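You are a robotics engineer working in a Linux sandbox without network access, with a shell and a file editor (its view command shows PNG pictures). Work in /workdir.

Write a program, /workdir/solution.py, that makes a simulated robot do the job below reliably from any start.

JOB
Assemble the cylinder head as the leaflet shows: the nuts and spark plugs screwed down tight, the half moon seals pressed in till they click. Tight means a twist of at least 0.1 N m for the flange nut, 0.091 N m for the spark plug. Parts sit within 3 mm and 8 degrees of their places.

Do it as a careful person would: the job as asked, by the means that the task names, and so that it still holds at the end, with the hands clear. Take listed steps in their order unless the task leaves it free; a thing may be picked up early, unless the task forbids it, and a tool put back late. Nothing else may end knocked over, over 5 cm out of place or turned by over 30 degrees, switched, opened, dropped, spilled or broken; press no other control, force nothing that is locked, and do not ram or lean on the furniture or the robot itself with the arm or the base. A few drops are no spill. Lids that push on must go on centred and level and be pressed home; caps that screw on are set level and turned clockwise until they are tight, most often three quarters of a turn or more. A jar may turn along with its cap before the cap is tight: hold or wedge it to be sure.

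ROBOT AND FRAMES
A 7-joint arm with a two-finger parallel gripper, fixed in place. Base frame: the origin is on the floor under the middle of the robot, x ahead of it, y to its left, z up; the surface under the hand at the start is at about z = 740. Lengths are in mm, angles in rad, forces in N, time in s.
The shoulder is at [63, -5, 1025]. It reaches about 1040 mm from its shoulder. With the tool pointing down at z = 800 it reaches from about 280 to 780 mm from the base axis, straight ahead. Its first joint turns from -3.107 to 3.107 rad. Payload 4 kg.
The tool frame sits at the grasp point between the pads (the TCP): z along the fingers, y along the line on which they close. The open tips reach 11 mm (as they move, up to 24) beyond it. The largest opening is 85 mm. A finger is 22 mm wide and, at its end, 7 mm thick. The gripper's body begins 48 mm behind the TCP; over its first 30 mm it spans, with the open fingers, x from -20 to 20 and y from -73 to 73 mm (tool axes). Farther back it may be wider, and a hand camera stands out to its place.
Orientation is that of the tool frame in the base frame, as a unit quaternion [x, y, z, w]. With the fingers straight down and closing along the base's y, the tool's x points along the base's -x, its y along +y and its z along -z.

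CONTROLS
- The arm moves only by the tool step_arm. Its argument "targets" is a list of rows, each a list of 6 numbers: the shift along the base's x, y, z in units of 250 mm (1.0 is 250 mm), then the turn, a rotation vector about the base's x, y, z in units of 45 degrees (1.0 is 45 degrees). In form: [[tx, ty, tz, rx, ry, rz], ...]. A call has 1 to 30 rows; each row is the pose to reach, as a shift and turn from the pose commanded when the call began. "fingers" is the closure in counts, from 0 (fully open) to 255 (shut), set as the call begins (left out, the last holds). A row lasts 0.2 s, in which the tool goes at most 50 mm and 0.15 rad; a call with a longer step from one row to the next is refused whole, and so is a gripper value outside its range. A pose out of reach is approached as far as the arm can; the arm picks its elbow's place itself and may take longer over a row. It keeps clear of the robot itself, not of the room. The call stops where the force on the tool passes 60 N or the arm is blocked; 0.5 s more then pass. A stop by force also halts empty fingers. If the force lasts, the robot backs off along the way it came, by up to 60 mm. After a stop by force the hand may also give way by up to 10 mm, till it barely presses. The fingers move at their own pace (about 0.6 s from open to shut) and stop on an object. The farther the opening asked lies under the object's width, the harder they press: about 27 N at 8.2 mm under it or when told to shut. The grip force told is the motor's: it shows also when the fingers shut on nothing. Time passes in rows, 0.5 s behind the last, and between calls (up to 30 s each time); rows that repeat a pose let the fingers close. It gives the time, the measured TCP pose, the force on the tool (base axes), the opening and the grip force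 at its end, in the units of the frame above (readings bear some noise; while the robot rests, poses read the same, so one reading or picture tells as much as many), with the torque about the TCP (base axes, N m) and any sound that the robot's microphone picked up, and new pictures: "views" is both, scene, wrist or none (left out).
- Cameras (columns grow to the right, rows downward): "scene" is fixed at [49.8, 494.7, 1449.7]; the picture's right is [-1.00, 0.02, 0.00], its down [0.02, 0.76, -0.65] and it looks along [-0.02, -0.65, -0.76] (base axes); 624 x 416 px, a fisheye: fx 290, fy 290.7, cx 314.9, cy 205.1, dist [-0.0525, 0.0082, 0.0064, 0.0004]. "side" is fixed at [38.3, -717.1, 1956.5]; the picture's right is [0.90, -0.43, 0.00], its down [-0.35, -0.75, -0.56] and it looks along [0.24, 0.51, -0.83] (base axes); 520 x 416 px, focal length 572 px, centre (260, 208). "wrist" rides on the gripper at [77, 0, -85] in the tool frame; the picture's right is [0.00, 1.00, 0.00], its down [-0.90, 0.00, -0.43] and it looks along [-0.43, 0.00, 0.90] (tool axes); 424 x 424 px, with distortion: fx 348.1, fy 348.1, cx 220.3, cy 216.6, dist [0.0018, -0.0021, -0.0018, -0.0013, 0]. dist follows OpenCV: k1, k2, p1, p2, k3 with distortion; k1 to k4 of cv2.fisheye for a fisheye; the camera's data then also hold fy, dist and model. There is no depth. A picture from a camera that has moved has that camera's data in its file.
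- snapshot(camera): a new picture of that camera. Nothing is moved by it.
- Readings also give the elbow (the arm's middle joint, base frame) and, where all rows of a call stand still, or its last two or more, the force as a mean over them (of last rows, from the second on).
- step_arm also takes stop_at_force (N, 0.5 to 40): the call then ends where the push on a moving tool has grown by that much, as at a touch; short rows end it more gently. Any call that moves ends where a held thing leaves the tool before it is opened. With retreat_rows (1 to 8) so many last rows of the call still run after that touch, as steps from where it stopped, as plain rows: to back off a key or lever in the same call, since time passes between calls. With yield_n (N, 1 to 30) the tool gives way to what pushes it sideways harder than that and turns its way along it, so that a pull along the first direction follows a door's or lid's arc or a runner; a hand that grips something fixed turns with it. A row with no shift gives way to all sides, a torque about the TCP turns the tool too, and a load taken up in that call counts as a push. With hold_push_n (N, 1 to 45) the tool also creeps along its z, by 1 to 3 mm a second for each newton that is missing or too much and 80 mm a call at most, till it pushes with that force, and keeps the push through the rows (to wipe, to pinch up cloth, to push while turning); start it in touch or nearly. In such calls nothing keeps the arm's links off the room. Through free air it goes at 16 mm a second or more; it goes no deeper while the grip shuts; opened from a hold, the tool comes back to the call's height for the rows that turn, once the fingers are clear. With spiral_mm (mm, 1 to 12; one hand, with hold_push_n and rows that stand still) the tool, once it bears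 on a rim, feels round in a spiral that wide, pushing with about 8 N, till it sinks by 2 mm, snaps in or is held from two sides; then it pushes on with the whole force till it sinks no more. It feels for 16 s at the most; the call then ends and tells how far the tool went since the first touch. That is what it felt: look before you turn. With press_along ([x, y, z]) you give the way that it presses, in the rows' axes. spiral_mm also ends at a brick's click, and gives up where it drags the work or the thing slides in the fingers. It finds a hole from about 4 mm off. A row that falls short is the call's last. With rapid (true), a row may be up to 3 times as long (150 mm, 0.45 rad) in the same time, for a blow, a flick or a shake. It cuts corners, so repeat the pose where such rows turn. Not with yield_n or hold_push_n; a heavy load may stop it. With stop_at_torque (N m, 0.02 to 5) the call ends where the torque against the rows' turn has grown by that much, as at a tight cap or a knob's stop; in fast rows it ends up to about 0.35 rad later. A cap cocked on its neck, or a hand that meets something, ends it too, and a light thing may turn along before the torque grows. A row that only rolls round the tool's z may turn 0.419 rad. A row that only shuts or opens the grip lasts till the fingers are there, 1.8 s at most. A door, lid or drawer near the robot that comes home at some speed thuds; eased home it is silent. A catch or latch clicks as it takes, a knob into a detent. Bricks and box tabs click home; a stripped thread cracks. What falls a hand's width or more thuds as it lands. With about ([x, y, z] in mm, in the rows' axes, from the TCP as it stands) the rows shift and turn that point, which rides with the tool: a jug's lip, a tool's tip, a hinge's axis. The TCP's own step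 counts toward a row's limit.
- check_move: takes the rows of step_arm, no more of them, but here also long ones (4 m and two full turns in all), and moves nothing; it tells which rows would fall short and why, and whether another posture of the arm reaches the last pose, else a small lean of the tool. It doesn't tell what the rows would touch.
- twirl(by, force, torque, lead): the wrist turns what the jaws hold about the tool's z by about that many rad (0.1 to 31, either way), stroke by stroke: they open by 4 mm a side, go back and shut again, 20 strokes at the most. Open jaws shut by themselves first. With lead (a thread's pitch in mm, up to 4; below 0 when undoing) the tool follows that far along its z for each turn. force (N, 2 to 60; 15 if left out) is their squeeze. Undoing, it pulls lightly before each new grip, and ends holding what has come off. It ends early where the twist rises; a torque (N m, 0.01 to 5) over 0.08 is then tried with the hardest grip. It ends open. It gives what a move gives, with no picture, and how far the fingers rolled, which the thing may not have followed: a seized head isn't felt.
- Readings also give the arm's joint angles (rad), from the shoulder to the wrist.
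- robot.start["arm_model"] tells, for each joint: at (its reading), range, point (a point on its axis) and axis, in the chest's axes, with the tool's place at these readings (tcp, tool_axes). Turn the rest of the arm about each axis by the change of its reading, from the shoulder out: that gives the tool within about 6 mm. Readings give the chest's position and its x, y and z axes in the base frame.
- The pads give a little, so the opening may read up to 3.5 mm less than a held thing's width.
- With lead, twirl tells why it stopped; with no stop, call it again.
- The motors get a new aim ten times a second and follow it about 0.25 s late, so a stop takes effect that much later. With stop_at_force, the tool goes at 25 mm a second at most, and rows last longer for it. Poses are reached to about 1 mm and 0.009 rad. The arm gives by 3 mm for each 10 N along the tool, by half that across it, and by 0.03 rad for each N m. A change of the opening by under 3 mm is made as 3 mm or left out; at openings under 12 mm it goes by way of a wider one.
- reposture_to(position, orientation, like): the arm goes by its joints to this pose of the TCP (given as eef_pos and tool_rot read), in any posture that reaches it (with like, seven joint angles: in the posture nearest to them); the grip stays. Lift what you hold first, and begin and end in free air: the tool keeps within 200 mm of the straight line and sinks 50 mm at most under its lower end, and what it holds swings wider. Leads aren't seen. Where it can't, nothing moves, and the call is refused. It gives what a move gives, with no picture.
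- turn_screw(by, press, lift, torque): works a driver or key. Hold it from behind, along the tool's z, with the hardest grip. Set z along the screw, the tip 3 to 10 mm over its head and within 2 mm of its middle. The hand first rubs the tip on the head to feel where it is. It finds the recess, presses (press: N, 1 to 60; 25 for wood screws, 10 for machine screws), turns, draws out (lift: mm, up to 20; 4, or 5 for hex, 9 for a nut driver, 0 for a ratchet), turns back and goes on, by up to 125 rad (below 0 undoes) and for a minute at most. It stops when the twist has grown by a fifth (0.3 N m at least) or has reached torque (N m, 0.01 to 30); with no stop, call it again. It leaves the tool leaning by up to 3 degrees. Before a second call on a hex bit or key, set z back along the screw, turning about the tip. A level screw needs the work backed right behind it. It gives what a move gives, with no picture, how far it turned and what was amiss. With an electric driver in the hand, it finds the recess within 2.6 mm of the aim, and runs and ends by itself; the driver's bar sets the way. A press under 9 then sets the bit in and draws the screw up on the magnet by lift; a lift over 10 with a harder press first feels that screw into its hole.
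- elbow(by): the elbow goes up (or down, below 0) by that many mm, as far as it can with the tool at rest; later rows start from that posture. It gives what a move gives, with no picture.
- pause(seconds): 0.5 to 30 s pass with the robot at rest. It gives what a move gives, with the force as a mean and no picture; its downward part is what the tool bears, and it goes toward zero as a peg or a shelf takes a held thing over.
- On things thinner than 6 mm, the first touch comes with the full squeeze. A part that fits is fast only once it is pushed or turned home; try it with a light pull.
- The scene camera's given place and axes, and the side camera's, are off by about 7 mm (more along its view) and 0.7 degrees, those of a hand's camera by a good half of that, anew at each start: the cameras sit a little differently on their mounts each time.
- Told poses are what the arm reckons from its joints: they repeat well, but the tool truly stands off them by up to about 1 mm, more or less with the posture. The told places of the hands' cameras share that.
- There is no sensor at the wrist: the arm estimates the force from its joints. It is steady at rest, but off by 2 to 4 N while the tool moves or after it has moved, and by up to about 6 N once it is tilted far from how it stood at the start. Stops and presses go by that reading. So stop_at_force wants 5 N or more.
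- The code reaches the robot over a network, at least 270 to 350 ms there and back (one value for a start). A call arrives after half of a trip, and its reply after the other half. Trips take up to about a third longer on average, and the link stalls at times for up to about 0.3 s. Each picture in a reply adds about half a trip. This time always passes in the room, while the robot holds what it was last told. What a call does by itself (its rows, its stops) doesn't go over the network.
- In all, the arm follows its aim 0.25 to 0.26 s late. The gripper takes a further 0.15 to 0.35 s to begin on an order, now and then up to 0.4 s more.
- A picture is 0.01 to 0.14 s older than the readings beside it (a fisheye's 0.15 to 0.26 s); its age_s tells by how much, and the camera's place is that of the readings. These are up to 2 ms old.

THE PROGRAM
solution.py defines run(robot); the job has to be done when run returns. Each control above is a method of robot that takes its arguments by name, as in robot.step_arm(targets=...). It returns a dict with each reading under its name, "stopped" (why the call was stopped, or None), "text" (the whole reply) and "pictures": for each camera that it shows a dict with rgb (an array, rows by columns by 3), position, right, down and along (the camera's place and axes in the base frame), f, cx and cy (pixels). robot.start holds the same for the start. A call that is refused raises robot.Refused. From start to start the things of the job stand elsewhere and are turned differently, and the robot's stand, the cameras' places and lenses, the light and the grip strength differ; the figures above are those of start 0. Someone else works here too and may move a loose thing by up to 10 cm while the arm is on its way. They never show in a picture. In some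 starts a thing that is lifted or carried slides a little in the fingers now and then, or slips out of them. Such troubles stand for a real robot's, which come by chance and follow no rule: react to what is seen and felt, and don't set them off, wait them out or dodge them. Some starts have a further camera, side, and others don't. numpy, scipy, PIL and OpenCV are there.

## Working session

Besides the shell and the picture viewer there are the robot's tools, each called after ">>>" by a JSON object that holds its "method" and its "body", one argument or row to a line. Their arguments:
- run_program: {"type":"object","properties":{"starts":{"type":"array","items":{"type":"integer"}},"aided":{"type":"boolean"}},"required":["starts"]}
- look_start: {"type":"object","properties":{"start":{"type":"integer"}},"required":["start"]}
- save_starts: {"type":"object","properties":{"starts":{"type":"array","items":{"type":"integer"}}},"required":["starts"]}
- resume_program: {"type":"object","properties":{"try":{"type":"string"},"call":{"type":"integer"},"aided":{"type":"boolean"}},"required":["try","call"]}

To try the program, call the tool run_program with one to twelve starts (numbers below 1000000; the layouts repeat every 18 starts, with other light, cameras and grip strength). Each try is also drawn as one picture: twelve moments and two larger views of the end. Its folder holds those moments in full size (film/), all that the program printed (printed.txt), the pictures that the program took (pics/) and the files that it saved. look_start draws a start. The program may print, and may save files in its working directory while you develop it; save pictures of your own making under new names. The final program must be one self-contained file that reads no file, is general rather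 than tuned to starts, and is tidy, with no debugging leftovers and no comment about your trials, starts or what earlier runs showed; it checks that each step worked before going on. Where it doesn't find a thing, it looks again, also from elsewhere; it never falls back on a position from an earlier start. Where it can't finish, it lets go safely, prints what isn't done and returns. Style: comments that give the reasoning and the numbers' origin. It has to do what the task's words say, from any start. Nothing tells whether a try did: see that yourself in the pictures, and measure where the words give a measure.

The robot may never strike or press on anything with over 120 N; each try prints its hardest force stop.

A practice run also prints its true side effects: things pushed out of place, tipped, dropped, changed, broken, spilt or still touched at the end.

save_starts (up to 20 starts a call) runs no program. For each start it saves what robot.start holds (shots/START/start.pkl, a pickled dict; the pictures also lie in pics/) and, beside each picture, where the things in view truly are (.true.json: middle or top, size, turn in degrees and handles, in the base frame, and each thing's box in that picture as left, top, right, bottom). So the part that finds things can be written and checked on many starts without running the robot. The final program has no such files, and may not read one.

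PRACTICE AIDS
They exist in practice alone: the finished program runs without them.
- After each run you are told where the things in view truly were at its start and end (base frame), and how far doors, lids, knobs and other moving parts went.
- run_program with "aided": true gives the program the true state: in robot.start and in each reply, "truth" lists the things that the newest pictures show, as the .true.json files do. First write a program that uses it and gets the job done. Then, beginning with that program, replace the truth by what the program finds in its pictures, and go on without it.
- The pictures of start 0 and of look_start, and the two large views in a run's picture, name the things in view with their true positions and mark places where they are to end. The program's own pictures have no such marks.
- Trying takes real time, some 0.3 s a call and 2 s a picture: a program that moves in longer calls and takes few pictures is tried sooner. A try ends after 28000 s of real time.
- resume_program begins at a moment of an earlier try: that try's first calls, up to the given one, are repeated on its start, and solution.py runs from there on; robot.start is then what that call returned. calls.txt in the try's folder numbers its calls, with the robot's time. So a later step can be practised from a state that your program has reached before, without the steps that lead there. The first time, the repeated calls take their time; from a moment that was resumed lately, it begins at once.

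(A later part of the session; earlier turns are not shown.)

View /workdir/tmp/sc0.png

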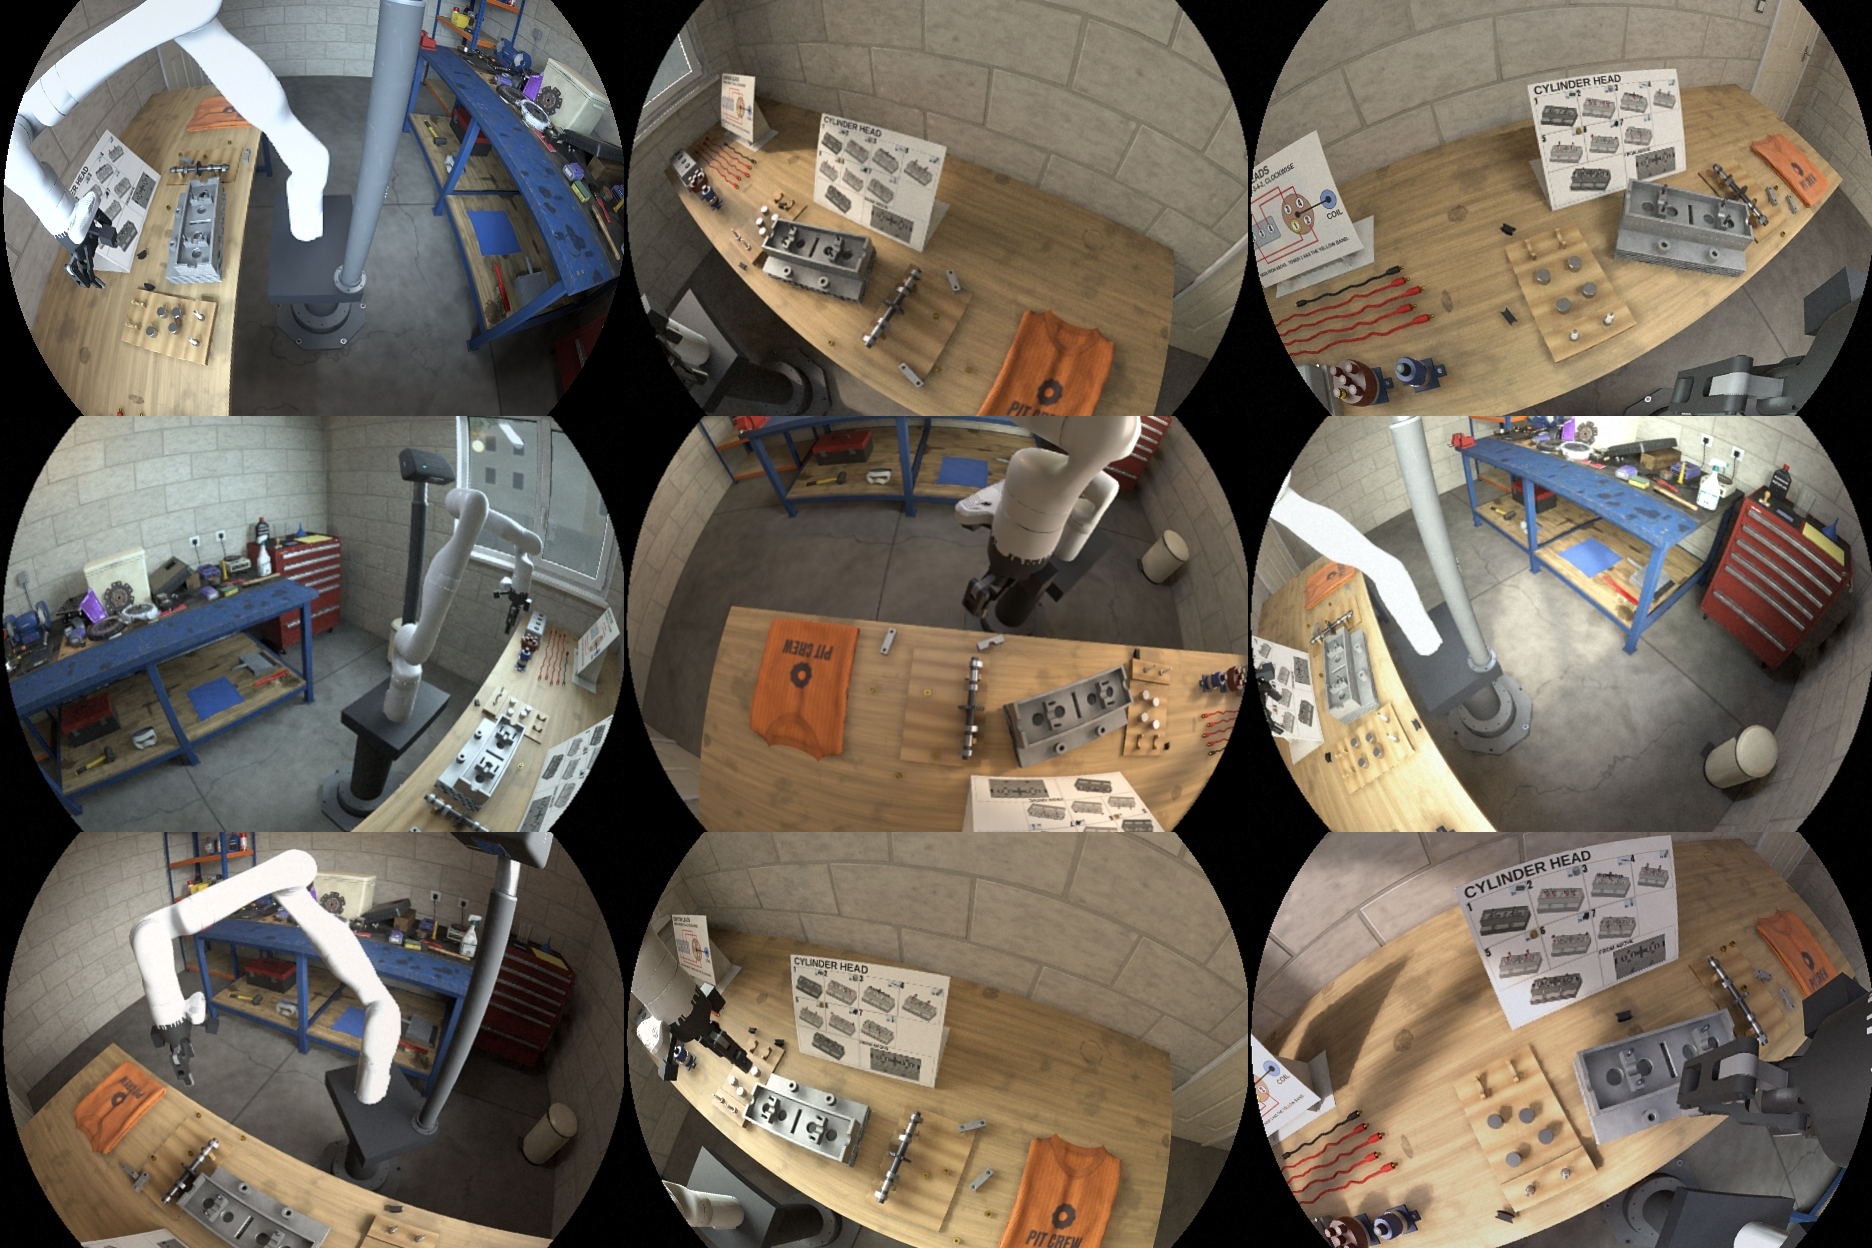

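View /workdir/tmp/sc1.png

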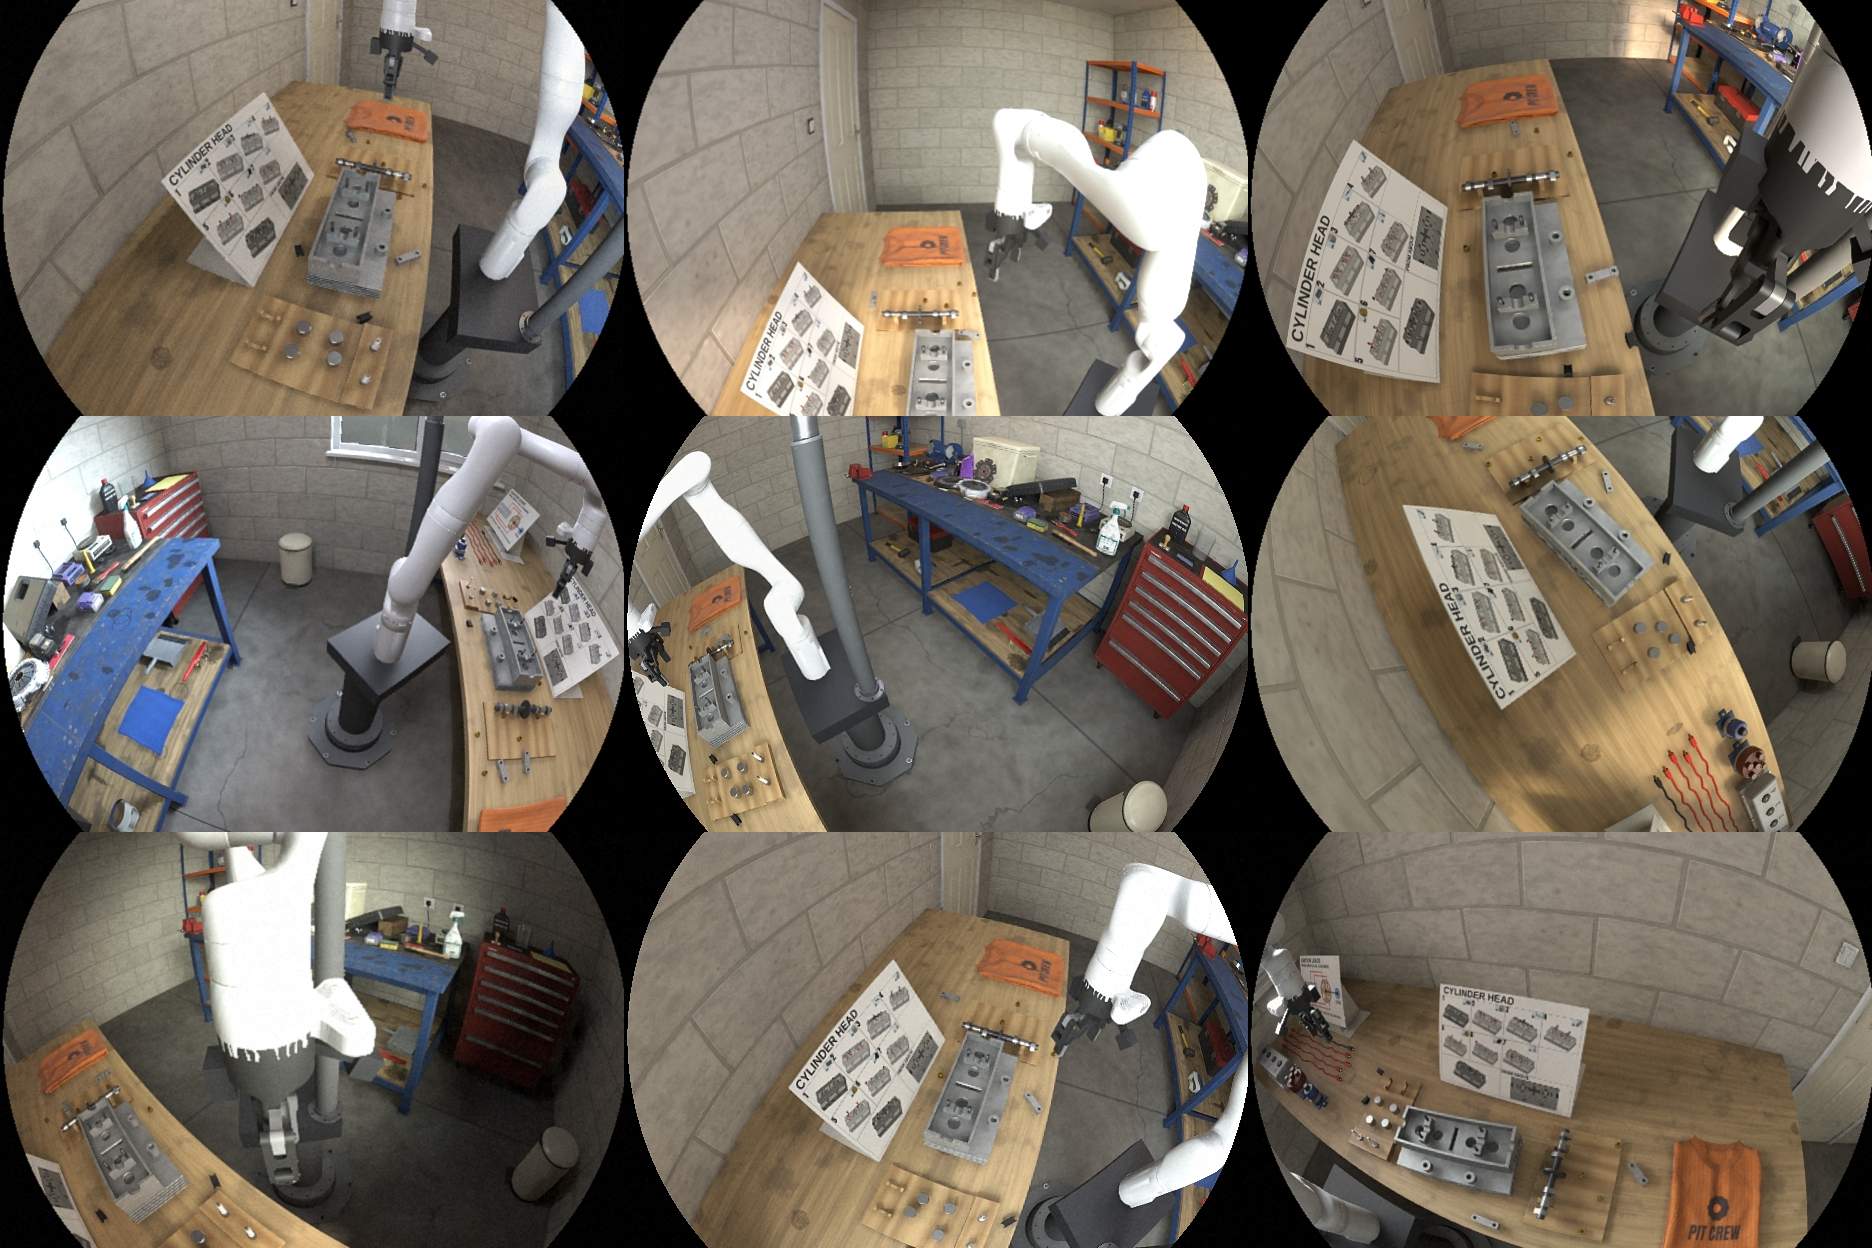

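```bash
cd /workdir; grep -E '==|seal|bearing|nut|plug' ov.txt | cut -c1-100 | sed 's/\.0//g' | awk '/==/{print $1,$2;next}{print}' | sed 's/\[1[0-9], [0-9]*, [0-9]*\]//' | head -200
```

```text
== 0
    cam bearing cap [284, -329, 749]  0 0 [740, 758] 
    cam bearing cap [532, -311, 758]  -112 0 [749, 767] 
    flange nut [374, -426, 745]  -72 0 [740, 751] 
    flange nut [456, -331, 754]  -54 0 [749, 760] 
    flange nut [541, -83, 745]  86 0 [740, 751] 
    flange nut [577, -358, 754]  -117 0 [749, 760] 
    half moon seal [524, 219, 748]  -94 90 [740, 755] 
    half moon seal [581, 113, 749]  129 0 [740, 758] 
    spark plug [329, 299, 782]  -95 0 [748, 817] 
    spark plug [335, 369, 782]  -95 0 [748, 817] 
== 1
    cam bearing cap [426, -555, 758]  161 0 [749, 767] 
    cam bearing cap [693, -523, 756]  -47 12 [740, 771] 
    flange nut [386, -341, 745]  -3 0 [740, 751] 
    flange nut [470, -601, 747]  -14 96 [736, 759] 
    flange nut [505, -663, 745]  -143 0 [740, 751] 
    flange nut [590, -529, 754]  135 0 [749, 760] 
    half moon seal [382, 57, 749]  11 0 [740, 758] 
    half moon seal [634, 98, 758]  31 0 [749, 766] 
    spark plug [440, 75, 782]  -90 0 [748, 817] 
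    spark plug [440, 145, 782]  -90 0 [748, 817] 
== 2
    cam bearing cap [728, 46, 758]  -73 0 [749, 767] 
    cam bearing cap [738, -53, 749]  104 0 [740, 758] 
    flange nut [597, 13, 745]  -170 0 [740, 751] 
    flange nut [682, 119, 754]  134 0 [749, 760] 
    flange nut [754, 204, 754]  -124 0 [749, 760] 
    flange nut [797, 3, 745]  76 0 [740, 751] 
    half moon seal [169, 650, 749]  151 0 [740, 758] 
    half moon seal [356, 741, 749]  175 0 [740, 758] 
    spark plug [173, 520, 782]  -45 0 [748, 817] 
    spark plug [223, 470, 782]  -45 0 [748, 817] 
== 3
    cam bearing cap [396, -332, 758]  -99 0 [749, 767] 
    cam bearing cap [409, -447, 749]  140 0 [740, 758] 
    flange nut [338, -370, 754]  -40 0 [749, 760] 
    flange nut [495, -307, 754]  150 0 [749, 760] 
    flange nut [533, -463, 745]  -12 0 [740, 751] 
    flange nut [543, 66, 745]  -79 0 [740, 751] 
    half moon seal [275, 236, 749]  38 0 [740, 758] 
    half moon seal [422, 199, 750]  -178 29 [734, 766] 
    spark plug [340, 262, 782]  -92 0 [748, 817] 
    spark plug [342, 332, 782]  -92 0 [748, 817] 
== 4
    cam bearing cap [-33, -604, 749]  -147 0 [740, 758] 
    cam bearing cap [131, -407, 749]  161 90 [740, 758] 
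    flange nut [40, -709, 745]  69 0 [740, 751] 
    flange nut [129, -607, 754]  -30 0 [749, 760] 
    flange nut [245, -790, 745]  83 0 [740, 751] 
    flange nut [257, -687, 754]  -1 0 [749, 760] 
    half moon seal [458, -79, 749]  -139 0 [740, 758] 
    half moon seal [750, -193, 750]  153 35 [733, 767] 
    spark plug [508, -103, 782]  -141 0 [748, 817] 
    spark plug [562, -59, 782]  -141 0 [748, 817] 
== 5
    cam bearing cap [290, -569, 749]  7 0 [740, 758] 
    cam bearing cap [494, -424, 758]  -30 0 [749, 767] 
    flange nut [407, -550, 745]  -136 0 [740, 751] 
    flange nut [435, -431, 754]  78 0 [749, 760] 
    flange nut [512, -175, 745]  -156 0 [740, 751] 
    flange nut [553, -512, 745]  -66 0 [740, 751] 
    half moon seal [216, 234, 749]  180 0 [740, 758] 
    half moon seal [570, 148, 749]  -15 180 [740, 757] 
    spark plug [290, 175, 782]  -90 0 [748, 817] 
    spark plug [290, 245, 782]  -90 0 [748, 817] 
== 6
    cam bearing cap [791, 160, 758]  137 0 [749, 767] 
    cam bearing cap [837, 119, 754]  -126 9 [740, 769] 
    flange nut [469, 55, 745]  -19 0 [740, 751] 
    flange nut [599, -56, 745]  -34 0 [740, 751] 
    flange nut [629, 82, 754]  -54 0 [749, 760] 
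    flange nut [752, 81, 754]  -2 0 [749, 760] 
    half moon seal [150, 383, 749]  64 0 [740, 758] 
    half moon seal [338, 717, 749]  164 0 [740, 758] 
    spark plug [138, 484, 782]  -45 0 [748, 817] 
    spark plug [187, 435, 782]  -45 0 [748, 817] 
== 7
    cam bearing cap [467, -583, 749]  63 0 [740, 758] 
    cam bearing cap [588, -519, 758]  33 0 [749, 767] 
    flange nut [302, -582, 745]  -156 0 [740, 751] 
    flange nut [390, -630, 745]  -159 0 [740, 751] 
    flange nut [433, -456, 754]  -77 0 [749, 760] 
    flange nut [461, -497, 754]  140 0 [749, 760] 
    half moon seal [601, 254, 749]  -164 0 [740, 758] 
    half moon seal [604, 112, 749]  33 22 [734, 764] 
    spark plug [341, 125, 782]  -89 0 [748, 817] 
    spark plug [341, 195, 782]  -89 0 [748, 817] 
== 8
    cam bearing cap [683, -8, 749]  133 0 [740, 758] 
    cam bearing cap [718, 87, 756]  18 12 [740, 771] 
    flange nut [463, 149, 745]  53 0 [740, 751] 
    flange nut [651, 156, 754]  -45 0 [749, 760] 
    flange nut [752, 218, 754]  -17 0 [749, 760] 
    flange nut [784, 187, 754]  47 0 [749, 760] 
    half moon seal [27, 550, 749]  -180 0 [740, 758] 
    half moon seal [474, 445, 749]  32 0 [740, 758] 
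    spark plug [103, 520, 782]  -45 0 [748, 817] 
    spark plug [152, 470, 782]  -45 0 [748, 817] 
== 9
    cam bearing cap [307, 45, 749]  -53 0 [740, 758] 
    cam bearing cap [570, -457, 749]  -142 0 [740, 758] 
    flange nut [280, -259, 745]  -137 0 [740, 751] 
    flange nut [356, -176, 745]  -174 0 [740, 751] 
    flange nut [426, -311, 754]  111 0 [749, 760] 
    flange nut [502, -450, 745]  -123 0 [740, 751] 
    half moon seal [376, 229, 749]  134 19 [735, 763] 
    half moon seal [561, 108, 749]  -144 0 [740, 758] 
    spark plug [342, 294, 782]  -91 0 [748, 817] 
    spark plug [343, 364, 782]  -91 0 [748, 817] 
== 10
    cam bearing cap [544, 25, 749]  115 0 [740, 758] 
    cam bearing cap [885, 130, 749]  45 90 [740, 758] 
    flange nut [652, -138, 745]  -30 0 [740, 751] 
    flange nut [680, -24, 754]  84 0 [749, 760] 
    flange nut [729, -149, 745]  23 0 [740, 751] 
    flange nut [750, 6, 754]  105 0 [749, 760] 
    half moon seal [362, 599, 758]  -10 0 [749, 766] 
    half moon seal [390, 547, 758]  -107 0 [749, 766] 
    spark plug [198, 430, 782]  -51 0 [748, 817] 
    spark plug [242, 375, 782]  -51 0 [748, 817] 
== 11
    cam bearing cap [290, 257, 749]  -39 0 [740, 758] 
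    cam bearing cap [749, -2, 749]  53 0 [740, 758] 
    flange nut [545, -5, 745]  78 0 [740, 751] 
    flange nut [567, 375, 745]  -170 0 [740, 751] 
    flange nut [659, 178, 754]  160 0 [749, 760] 
    flange nut [690, -38, 745]  102 0 [740, 751] 
    half moon seal [170, 343, 749]  -131 0 [740, 758] 
    half moon seal [234, 460, 752]  -143 53 [733, 771] 
    spark plug [103, 524, 782]  -55 0 [748, 817] 
    spark plug [144, 467, 782]  -55 0 [748, 817] 
== 12
    cam bearing cap [585, -13, 749]  -119 0 [740, 758] 
    cam bearing cap [632, 67, 755]  -130 11 [740, 771] 
    flange nut [449, 16, 745]  -89 0 [740, 751] 
    flange nut [522, 374, 745]  -109 0 [740, 751] 
    flange nut [546, -54, 745]  -25 0 [740, 751] 
    flange nut [567, 110, 754]  -145 0 [749, 760] 
    half moon seal [158, 346, 749]  -121 0 [740, 758] 
    half moon seal [217, 708, 750]  -25 29 [734, 766] 
    spark plug [32, 521, 782]  -47 0 [748, 817] 
    spark plug [80, 470, 782]  -47 0 [748, 817] 
== 13
    cam bearing cap [392, -369, 758]  93 0 [749, 767] 
    cam bearing cap [496, -506, 749]  109 0 [740, 758] 
    flange nut [280, -349, 745]  161 0 [740, 751] 
    flange nut [450, -350, 754]  -120 0 [749, 760] 
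    flange nut [551, -351, 754]  6 0 [749, 760] 
    flange nut [595, -463, 745]  7 0 [740, 751] 
    half moon seal [489, 351, 749]  -160 8 [738, 760] 
    half moon seal [514, 141, 749]  -157 0 [740, 758] 
    spark plug [329, 228, 782]  -95 0 [748, 817] 
    spark plug [336, 297, 782]  -95 0 [748, 817] 
== 14
    cam bearing cap [361, 211, 749]  22 0 [740, 758] 
    cam bearing cap [784, 147, 749]  85 0 [740, 758] 
    flange nut [462, 64, 749]  66 45 [738, 761] 
    flange nut [585, 98, 754]  170 0 [749, 760] 
    flange nut [587, 178, 754]  -45 0 [749, 760] 
    flange nut [706, 215, 754]  48 0 [749, 760] 
    half moon seal [61, 605, 758]  -147 0 [749, 766] 
    half moon seal [167, 393, 749]  177 0 [740, 758] 
    spark plug [60, 542, 782]  -47 0 [748, 817] 
    spark plug [108, 492, 782]  -47 0 [748, 817] 
== 15
    cam bearing cap [677, -41, 749]  65 90 [740, 758] 
    cam bearing cap [765, 129, 758]  -134 0 [749, 767] 
    flange nut [427, 123, 745]  137 0 [740, 751] 
    flange nut [619, 27, 754]  57 0 [749, 760] 
    flange nut [706, 134, 754]  133 0 [749, 760] 
    flange nut [859, 175, 745]  -70 0 [740, 751] 
    half moon seal [213, 353, 749]  22 0 [740, 758] 
    half moon seal [489, 461, 749]  -129 0 [740, 758] 
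    spark plug [138, 484, 782]  -45 0 [748, 817] 
    spark plug [187, 435, 782]  -45 0 [748, 817] 
== 16
    cam bearing cap [438, 132, 749]  95 0 [740, 758] 
    cam bearing cap [905, 172, 749]  136 0 [740, 758] 
    flange nut [553, -29, 745]  12 0 [740, 751] 
    flange nut [725, 65, 754]  -153 0 [749, 760] 
    flange nut [785, -39, 745]  55 0 [740, 751] 
    half moon seal [185, 344, 749]  4 0 [740, 758] 
    half moon seal [204, 578, 749]  145 0 [740, 758] 
    spark plug [173, 449, 782]  -45 0 [748, 817] 
    spark plug [223, 400, 782]  -45 0 [748, 817] 
== 17
    cam bearing cap [233, -311, 749]  -1 0 [740, 758] 
    cam bearing cap [450, -636, 749]  135 0 [740, 758] 
    flange nut [276, -533, 754]  -159 0 [749, 760] 
    flange nut [368, -557, 754]  37 0 [749, 760] 
    flange nut [420, -500, 754]  -90 0 [749, 760] 
    flange nut [519, -573, 754]  -64 0 [749, 760] 
    half moon seal [411, 219, 748]  153 90 [740, 755] 
    half moon seal [532, 231, 749]  173 0 [740, 758] 
    spark plug [288, 137, 782]  -85 0 [748, 817] 
    spark plug [295, 67, 782]  -85 0 [748, 817] 
```

```bash
cd /workdir; python3 -c "
import cv2,numpy as np
a=cv2.imread('shots/9/pics/000_scene.png');b=cv2.imread('shots/9/pics/000_side.png');c=cv2.imread('shots/9/pics/000_wrist.png')
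im=np.hstack([a,b]); cv2.imwrite('tmp/a.png',cv2.resize(im,None,fx=1.5,fy=1.5,interpolation=cv2.INTER_CUBIC))
"
```

```text
(no output)
```

View /workdir/tmp/a.png

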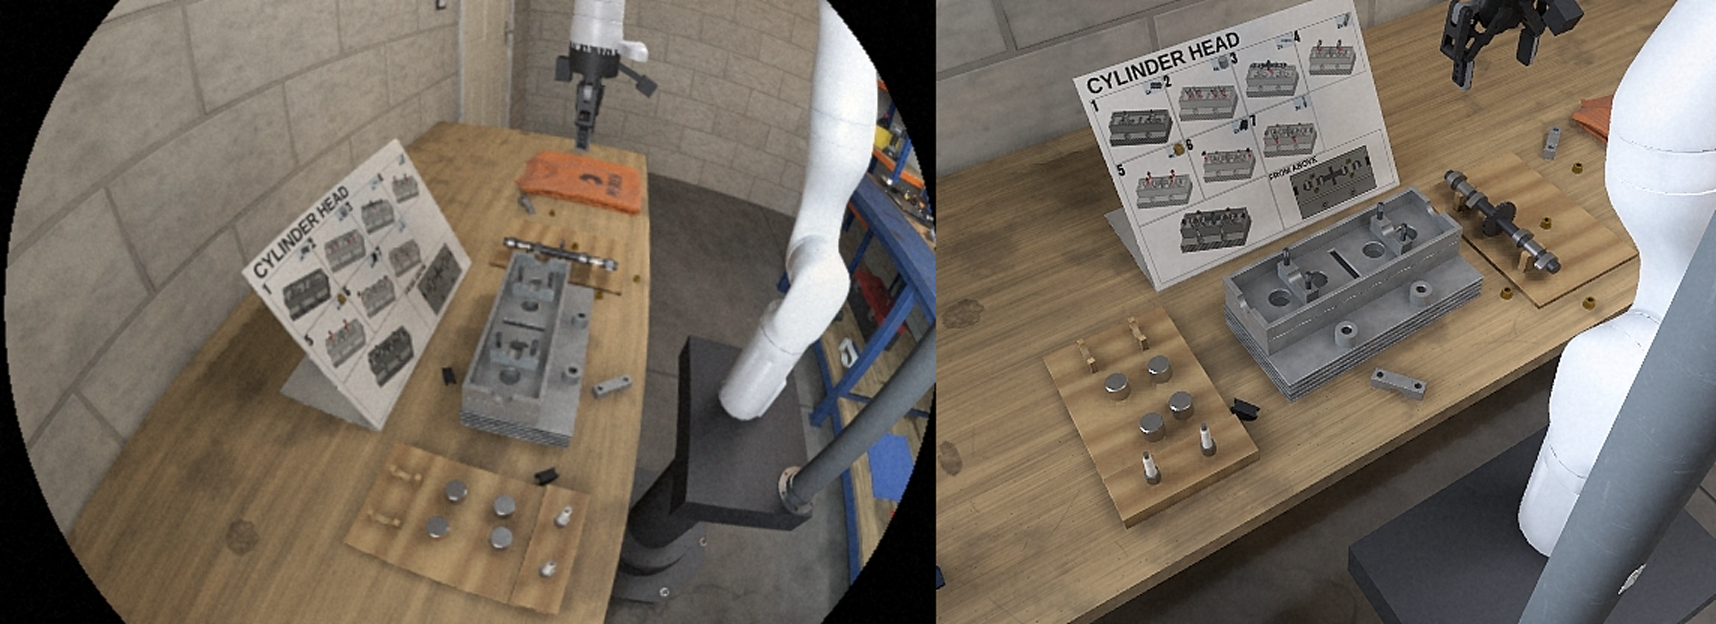

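```bash
cd /workdir; cat > base.py <<'E'
import numpy as np, cv2
from scipy.spatial.transform import Rotation as Rot

def unit(v):
    v=np.asarray(v,float); return v/np.linalg.norm(v)

class Cam:
    def __init__(s,p):
        s.rgb=p.get('rgb'); s.c=np.array(p['position'],float)
        M=np.array([p['right'],p['down'],p['along']],float)
        u,_,v=np.linalg.svd(M); s.R=u@v
        s.K=np.array([[p['f'],0,p['cx']],[0,p.get('fy',p['f']),p['cy']],[0,0,1.]])
        s.model=p.get('model'); s.d=np.array(p.get('dist',[0,0,0,0,0]),float)
    def proj(s,P):
        P=np.asarray(P,float); sh=P.shape[:-1]; Q=(P.reshape(-1,3)-s.c)@s.R.T
        if s.model=='fisheye':
            r=np.hypot(Q[:,0],Q[:,1])+1e-9; t=np.arctan2(r,Q[:,2]); k=s.d
            td=t*(1+k[0]*t**2+k[1]*t**4+k[2]*t**6+k[3]*t**8); x=Q[:,0]/r*td; y=Q[:,1]/r*td
        else:
            x0=Q[:,0]/Q[:,2]; y0=Q[:,1]/Q[:,2]; r2=x0*x0+y0*y0; k=s.d
            g=1+k[0]*r2+k[1]*r2**2+k[4]*r2**3
            x=x0*g+2*k[2]*x0*y0+k[3]*(r2+2*x0*x0); y=y0*g+k[2]*(r2+2*y0*y0)+2*k[3]*x0*y0
        return np.stack([x*s.K[0,0]+s.K[0,2],y*s.K[1,1]+s.K[1,2]],-1).reshape(sh+(2,))
    def ray(s,uv):
        uv=np.asarray(uv,float); sh=uv.shape[:-1]; q=uv.reshape(-1,1,2)
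        n=(cv2.fisheye.undistortPoints(q,s.K,s.d) if s.model=='fisheye' else cv2.undistortPoints(q,s.K,s.d)).reshape(-1,2)
        d=np.c_[n,np.ones(len(n))]@s.R
        return (d/np.linalg.norm(d,axis=1,keepdims=True)).reshape(sh+(3,))
    def at(s,uv,z):
        d=s.ray(uv); return s.c+d*((z-s.c[2])/d[...,2:3])

def tri(obs):
    A=np.zeros((3,3));b=np.zeros(3)
    for c,uv in obs:
        d=c.ray(uv); M=np.eye(3)-np.outer(d,d); A+=M; b+=M@c.c
    return np.linalg.solve(A,b)

def load(path):
    import json
    p=json.load(open(path[:-4]+'.json')); p['rgb']=cv2.imread(path)[...,::-1].copy(); return Cam(p)
E
python3 -c "
from base import *
a=load('shots/9/pics/000_scene.png');b=load('shots/9/pics/000_side.png')
for p,q in [((241,268),(1074,79)),((394,138),(1351,-3)),((379,429),(1158,290)),((472,260),(1402,193))]:
    print(tri([(a,np.array(p)/1.5),(b,(np.array(q)-[936,0])/1.5)]))
"
```

```text
[796.48931225 227.07826522 990.74002181]
[ 796.33168207 -202.96441465  983.53902331]
[646.40433103 224.0988675  714.10639164]
[ 640.49258764 -210.20078608  713.20361053]
```

```bash
cd /workdir; cat > arm0.py <<'E'
R_DOWN=np.diag([-1.,1,-1])
def rz(a): return Rot.from_rotvec([0,0,a]).as_matrix()
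def tool(yaw,pitch=0.,roll=0.):
    """yaw: heading of the camera's look; pitch: fingers lean forward"""
    return rz(yaw)@Rot.from_rotvec([0,-pitch,0]).as_matrix()@Rot.from_rotvec([roll,0,0]).as_matrix()@R_DOWN
CAM=np.array([77.,0,-85]); CAM_AX=unit([-.43,0,.9])
class Arm:
    def __init__(s,robot):
        s.r=robot; s.take(robot.start); s.cp=s.p.copy(); s.cR=s.R.copy()
    def take(s,o):
        s.o=o; s.p=np.array(o['eef_pos'],float); s.R=Rot.from_quat(o['tool_rot']).as_matrix(); return o
    def rows(s,p,R,step=45.,turn=.14):
        d=np.asarray(p,float)-s.cp; w=Rot.from_matrix(R@s.cR.T).as_rotvec()
        n=max(1,int(np.ceil(max(np.linalg.norm(d)/step,np.linalg.norm(w)/turn))))
        return d,w,n
    def move(s,p,R=None,step=45.,turn=.14,hold=0,**kw):
        R=s.cR if R is None else R
        while True:
            d,w,n=s.rows(p,R,step,turn); m=min(n,30-hold)
            T=[list(np.r_[d/250,w/(np.pi/4)]*(i+1)/n) for i in range(m)]
            if m==n: T+= [T[-1]]*hold
            k=dict(kw)
            if m<n: k.pop('views',None)
            o=s.take(s.r.step_arm(targets=T,**k))
            if o['stopped']:
                s.cp=s.p.copy(); s.cR=s.R.copy(); print('STOP',o['stopped']); return o
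            s.cp=s.cp+d*m/n; s.cR=Rot.from_rotvec(w*m/n).as_matrix()@s.cR
            if m==n: return o
    def look(s,target,dist,yaw,pitch,roll=0.):
        R=tool(yaw,pitch,roll); c=np.asarray(target,float)-dist*(R@CAM_AX)
        o=s.move(c-R@CAM,R,views='wrist',hold=1)
        print('look',np.round(s.cp,1),'err',np.round(s.p-s.cp,2),np.round(Rot.from_matrix(s.R@s.cR.T).as_rotvec(),4),o['joint angles'],o['clock'])
        return o
E
cat base.py arm0.py > solution.py; cat >> solution.py <<'E'
def run(robot):
    import os
    print(os.getcwd(), os.listdir('.'), os.path.exists('/workdir/base.py'), os.cpu_count())
    a=Arm(robot); D=np.radians
    def L(u,v): return np.array([637,10,742])+np.array([0,-1,0])*u+np.array([.5,0,.866])*v
    o=a.look(L(0,150),420,0,D(25)); print(o['text']); print(o.keys())
    for v,pitch,dist in ((225,34,185),(135,25,185),(50,8,220)):
        for u in ((-150,-50,50,150) if v!=135 else (150,50,-50,-150)):
            a.look(L(u,v),dist,0,D(pitch))
    a.move([430,20,1050],tool(0))
    for y in (100,20,-60):
        a.look([455,y,840],230,0,D(-25))
    a.look([455,20,840],380,0,D(-25))
E
```

```text
(no output)
```

>>> {"method": "run_program", "body": {
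  "starts": [9],
  "aided": true
}}

```text
start 9: the program ran to its end; ended at 37 s after 18 calls; force stops 0; side effects: none; picture: runs/003_start9/film.png
truly, at the start (base frame, mm): cylinder head middle [443.0, 21.0, 803.0], turned -88.0 degrees; bucket tappet middle [407.0, 336.0, 761.0], turned 93.0 degrees; bucket tappet middle [417.0, 293.0, 761.0], turned -91.0 degrees; bucket tappet middle [486.0, 348.0, 761.0], turned -102.0 degrees; bucket tappet middle [482.0, 292.0, 761.0], turned -91.0 degrees; camshaft middle [450.0, -235.0, 781.0], turned 0.0 degrees; cam bearing cap middle [307.0, 45.0, 749.0], turned -53.0 degrees; cam bearing cap middle [570.0, -457.0, 749.0], turned -142.0 degrees; flange nut middle [426.0, -311.0, 754.0], turned 111.0 degrees; flange nut middle [356.0, -176.0, 745.0], turned -174.0 degrees; flange nut middle [502.0, -450.0, 745.0], turned -123.0 degrees; flange nut middle [280.0, -259.0, 745.0], turned -137.0 degrees; spark plug middle [343.0, 364.0, 782.0], turned -91.0 degrees; spark plug middle [342.0, 294.0, 782.0], turned -91.0 degrees; half moon seal middle [561.0, 108.0, 749.0], turned -144.0 degrees; half moon seal middle [376.0, 229.0, 749.0], turned 134.0 degrees
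truly, at the end (base frame, mm): cylinder head middle [443.0, 21.0, 803.0], turned -88.0 degrees; bucket tappet middle [407.0, 336.0, 761.0], turned 93.0 degrees; bucket tappet middle [417.0, 293.0, 761.0], turned -91.0 degrees; bucket tappet middle [486.0, 348.0, 761.0], turned -102.0 degrees; bucket tappet middle [482.0, 292.0, 761.0], turned -91.0 degrees; camshaft middle [450.0, -235.0, 781.0], turned 0.0 degrees; cam bearing cap middle [307.0, 45.0, 749.0], turned -53.0 degrees; cam bearing cap middle [570.0, -457.0, 749.0], turned -142.0 degrees; flange nut middle [426.0, -311.0, 754.0], turned 111.0 degrees; flange nut middle [356.0, -176.0, 745.0], turned -174.0 degrees; flange nut middle [502.0, -450.0, 745.0], turned -123.0 degrees; flange nut middle [280.0, -259.0, 745.0], turned -137.0 degrees; spark plug middle [343.0, 364.0, 782.0], turned -91.0 degrees; spark plug middle [342.0, 294.0, 782.0], turned -91.0 degrees; half moon seal middle [561.0, 108.0, 749.0], turned -144.0 degrees; half moon seal middle [376.0, 229.0, 749.0], turned 134.0 degrees
out the tool's z of: [1.047, -6.109]
chest position: [-0.1, -0.1, 1024.8]
chest axes: [[1.0, 0.0001, 0.0], [-0.0001, 1.0, 0.0], [0.0, 0.0, 1.0]]
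dict_keys(['stopped', 'text', 'clock', 'eef_pos', 'tool_rot', 'ft_force', 'ft_torque', 'grip_width', 'gripper_force', 'joint angles', 'elbow', "joints allow a turn about the tool's z of", 'chest position', 'chest axes', 'truth', 'pictures'])
look [ 701.4  160.  1003.2] err [-0.   -0.4   0.27] [0.0013 0.0005 0.0025] [1.035, 0.895, 1.447, 1.51, -1.162, 0.977, -2.637] 6.5
look [ 701.4   60.  1003.2] err [-0.2   0.1   0.27] [0.0032 0.0005 0.0031] [0.869, 0.817, 1.398, 1.593, -1.21, 0.963, -2.388] 8.2
look [ 701.4  -40.  1003.2] err [-0.5  -0.1   0.37] [ 0.0013 -0.0014  0.0025] [0.646, 0.771, 1.335, 1.6, -1.251, 0.997, -2.175] 10.2
look [ 701.4 -140.  1003.2] err [-0.    0.2  -0.53] [0.0013 0.0005 0.0025] [0.387, 0.777, 1.267, 1.531, -1.288, 1.077, -2.019] 11.9
look [ 667.4 -140.   932. ] err [-0.38  0.3   0.  ] [ 0.0052  0.0007 -0.005 ] [0.377, 0.862, 1.248, 1.578, -1.243, 1.107, -2.018] 13.5
look [667.4 -40.  932. ] err [-0.08  0.3   0.4 ] [ 0.     -0.0012  0.    ] [0.621, 0.853, 1.295, 1.644, -1.215, 1.038, -2.176] 15.3
look [667.4  60.  932. ] err [-0.08  0.1   0.3 ] [-0.0004 -0.0012  0.002 ] [0.838, 0.885, 1.339, 1.637, -1.183, 1.012, -2.388] 17.0
look [667.4 160.  932. ] err [-0.48  0.4  -0.3 ] [-0.0004 -0.0012  0.002 ] [1.007, 0.948, 1.372, 1.557, -1.147, 1.03, -2.632] 18.9
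look [628.5 160.  895.2] err [-0.43 -0.4   0.58] [-0.0021  0.0016  0.0019] [0.888, 1.011, 1.311, 1.382, -1.021, 1.328, -2.747] 20.7
look [628.5  60.  895.2] err [ 0.07 -0.1   0.08] [-0.0001 -0.0004  0.002 ] [0.74, 0.972, 1.304, 1.466, -1.019, 1.297, -2.531] 22.5
look [628.5 -40.  895.2] err [-0.33 -0.4   0.48] [-0.0001 -0.0004  0.002 ] [0.548, 0.955, 1.281, 1.473, -1.019, 1.295, -2.344] 24.2
look [ 628.5 -140.   895.2] err [-0.63 -0.7   0.08] [-0.0021 -0.0004  0.0019] [0.326, 0.965, 1.243, 1.405, -1.025, 1.319, -2.197] 26.0
look [486.7 100.  960.4] err [-0.01 -0.1  -0.21] [-0.0039  0.0012  0.0009] [0.73, 0.984, 1.312, 1.243, -0.742, 1.943, -2.679] 30.2
look [486.7  20.  960.4] err [-0.81 -0.7   0.19] [ 0.0035  0.0012 -0.0028] [0.604, 0.97, 1.323, 1.286, -0.679, 1.895, -2.513] 31.7
look [486.7 -60.  960.4] err [-0.31  0.    0.69] [ 0.0015  0.0012 -0.0024] [0.452, 0.965, 1.304, 1.271, -0.625, 1.857, -2.384] 33.3
look [ 485.3   20.  1110.4] err [-0.4  -4.8  -8.71] [-0.0004 -0.0007 -0.002 ] [0.154, 0.614, 0.29, 0.925, -0.131, 2.056, -3.058] 36.3
```

```bash
cd /workdir; ls runs/003_start9 runs/003_start9/pics; head -30 runs/003_start9/printed.txt | cut -c1-400; cat runs/003_start9/calls.txt | head -5 | cut -c1-300; python3 - <<'E'
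from base import *
import glob
fs=sorted(glob.glob('runs/003_start9/pics/*wrist.png'))
ims=[cv2.imread(f)[::-1,::-1] for f in fs]
print(fs)
ims=ims[-17:]
cv2.imwrite('tmp/a.png',np.vstack([np.hstack(ims[1:5]),np.hstack(ims[5:9][::-1]),np.hstack(ims[9:13])]))
cv2.imwrite('tmp/b.png',np.hstack(ims[13:17]))
E
```

```text
runs/003_start9:
calls.txt
film
film.png
pics
printed.txt
solution.py

runs/003_start9/pics:
000_scene.json
000_scene.png
000_side.json
000_side.png
000_wrist.json
000_wrist.png
001_wrist.json
001_wrist.png
002_wrist.json
002_wrist.png
004_wrist.json
004_wrist.png
005_wrist.json
005_wrist.png
006_wrist.json
006_wrist.png
008_wrist.json
008_wrist.png
009_wrist.json
009_wrist.png
010_wrist.json
010_wrist.png
012_wrist.json
012_wrist.png
013_wrist.json
013_wrist.png
014_wrist.json
014_wrist.png
016_wrist.json
016_wrist.png
017_wrist.json
017_wrist.png
020_wrist.json
020_wrist.png
021_wrist.json
021_wrist.png
022_wrist.json
022_wrist.png
023_wrist.json
023_wrist.png
/workdir/runs/003_start9 ['.link', 'solution.py', 'printed.txt', 'pics'] True 2
look [ 493.5   10.  1094.3] err [-0.35  0.8   0.75] [ 0.0009  0.0007 -0.0039] [1.375, 0.506, 1.983, 1.829, -0.747, 1.203, -2.41] 3.9
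clock: 3.9
eef_pos: [493.1, 10.8, 1095.1]
tool_rot: [0.002, 0.976, 0.0, 0.216]
ft_force: [0.2, -1.6, 0.6]
ft_torque: [0.04, -0.11, 0.18]
grip_width: 85.2
gripper_force: 0.0
joint angles: [1.375, 0.506, 1.983, 1.829, -0.747, 1.203, -2.41]
elbow: [114.1, 202.1, 1390.1]
joints allow a turn about the tool's z of: [1.047, -6.109]
chest position: [-0.1, -0.1, 1024.8]
chest axes: [[1.0, 0.0001, 0.0], [-0.0001, 1.0, 0.0], [0.0, 0.0, 1.0]]
dict_keys(['stopped', 'text', 'clock', 'eef_pos', 'tool_rot', 'ft_force', 'ft_torque', 'grip_width', 'gripper_force', 'joint angles', 'elbow', "joints allow a turn about the tool's z of", 'chest position', 'chest axes', 'truth', 'pictures'])
look [ 701.4  160.  1003.2] err [-0.   -0.4   0.27] [0.0013 0.0005 0.0025] [1.035, 0.895, 1.447, 1.51, -1.162, 0.977, -2.637] 6.5
look [ 701.4   60.  1003.2] err [-0.2   0.1   0.27] [0.0032 0.0005 0.0031] [0.869, 0.817, 1.398, 1.593, -1.21, 0.963, -2.388] 8.2
look [ 701.4  -40.  1003.2] err [-0.5  -0.1   0.37] [ 0.0013 -0.0014  0.0025] [0.646, 0.771, 1.335, 1.6, -1.251, 0.997, -2.175] 10.2
look [ 701.4 -140.  1003.2] err [-0.    0.2  -0.53] [0.0013 0.0005 0.0025] [0.387, 0.777, 1.267, 1.531, -1.288, 1.077, -2.019] 11.9
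look [ 667.4 -140.   932. ] err [-0.38  0.3   0.  ] [ 0.0052  0.0007 -0.005 ] [0.377, 0.862, 1.248, 1.578, -1.243, 1.107, -2.018] 13.5
look [667.4 -40.  932. ] err [-0.08  0.3   0.4 ] [ 0.     -0.0012  0.    ] [0.621, 0.853, 1.295, 1.644, -1.215, 1.038, -2.176] 15.3
look [667.4  60.  932. ] err [-0.08  0.1   0.3 ] [-0.0004 -0.0012  0.002 ] [0.838, 0.885, 1.339, 1.637, -1.183, 1.012, -2.388] 17.0
look [667.4 160.  932. ] err [-0.48  0.4  -0.3 ] [-0.0004 -0.0012  0.002 ] [1.007, 0.948, 1.372, 1.557, -1.147, 1.03, -2.632] 18.9
look [628.5 160.  895.2] err [-0.43 -0.4   0.58] [-0.0021  0.0016  0.0019] [0.888, 1.011, 1.311, 1.382, -1.021, 1.328, -2.747] 20.7
look [628.5  60.  895.2] err [ 0.07 -0.1   0.08] [-0.0001 -0.0004  0.002 ] [0.74, 0.972, 1.304, 1.466, -1.019, 1.297, -2.531] 22.5
look [628.5 -40.  895.2] err [-0.33 -0.4   0.48] [-0.0001 -0.0004  0.002 ] [0.548, 0.955, 1.281, 1.473, -1.019, 1.295, -2.344] 24.2
look [ 628.5 -140.   895.2] err [-0.63 -0.7   0.08] [-0.0021 -0.0004  0.0019] [0.326, 0.965, 1.243, 1.405, -1.025, 1.319, -2.197] 26.0
look [486.7 100.  960.4] err [-0.01 -0.1  -0.21] [-0.0039  0.0012  0.0009] [0.73, 0.984, 1.312, 1.243, -0.742, 1.943, -2.679] 30.2
look [486.7  20.  960.4] err [-0.81 -0.7   0.19] [ 0.0035  0.0012 -0.0028] [0.604, 0.97, 1.323, 1.286, -0.679, 1.895, -2.513] 31.7
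look [486.7 -60.  960.4] err [-0.31  0.    0.69] [ 0.0015  0.0012 -0.0024] [0.452, 0.965, 1.304, 1.271, -0.625, 1.857, -2.384] 33.3
1 3.9 s step_arm
2 6.5 s step_arm
3 8.2 s step_arm
4 10.2 s step_arm
5 11.9 s step_arm
['runs/003_start9/pics/000_wrist.png', 'runs/003_start9/pics/001_wrist.png', 'runs/003_start9/pics/002_wrist.png', 'runs/003_start9/pics/004_wrist.png', 'runs/003_start9/pics/005_wrist.png', 'runs/003_start9/pics/006_wrist.png', 'runs/003_start9/pics/008_wrist.png', 'runs/003_start9/pics/009_wrist.png', 'runs/003_start9/pics/010_wrist.png', 'runs/003_start9/pics/012_wrist.png', 'runs/003_start9/pics/013_wrist.png', 'runs/003_start9/pics/014_wrist.png', 'runs/003_start9/pics/016_wrist.png', 'runs/003_start9/pics/017_wrist.png', 'runs/003_start9/pics/020_wrist.png', 'runs/003_start9/pics/021_wrist.png', 'runs/003_start9/pics/022_wrist.png', 'runs/003_start9/pics/023_wrist.png']
```

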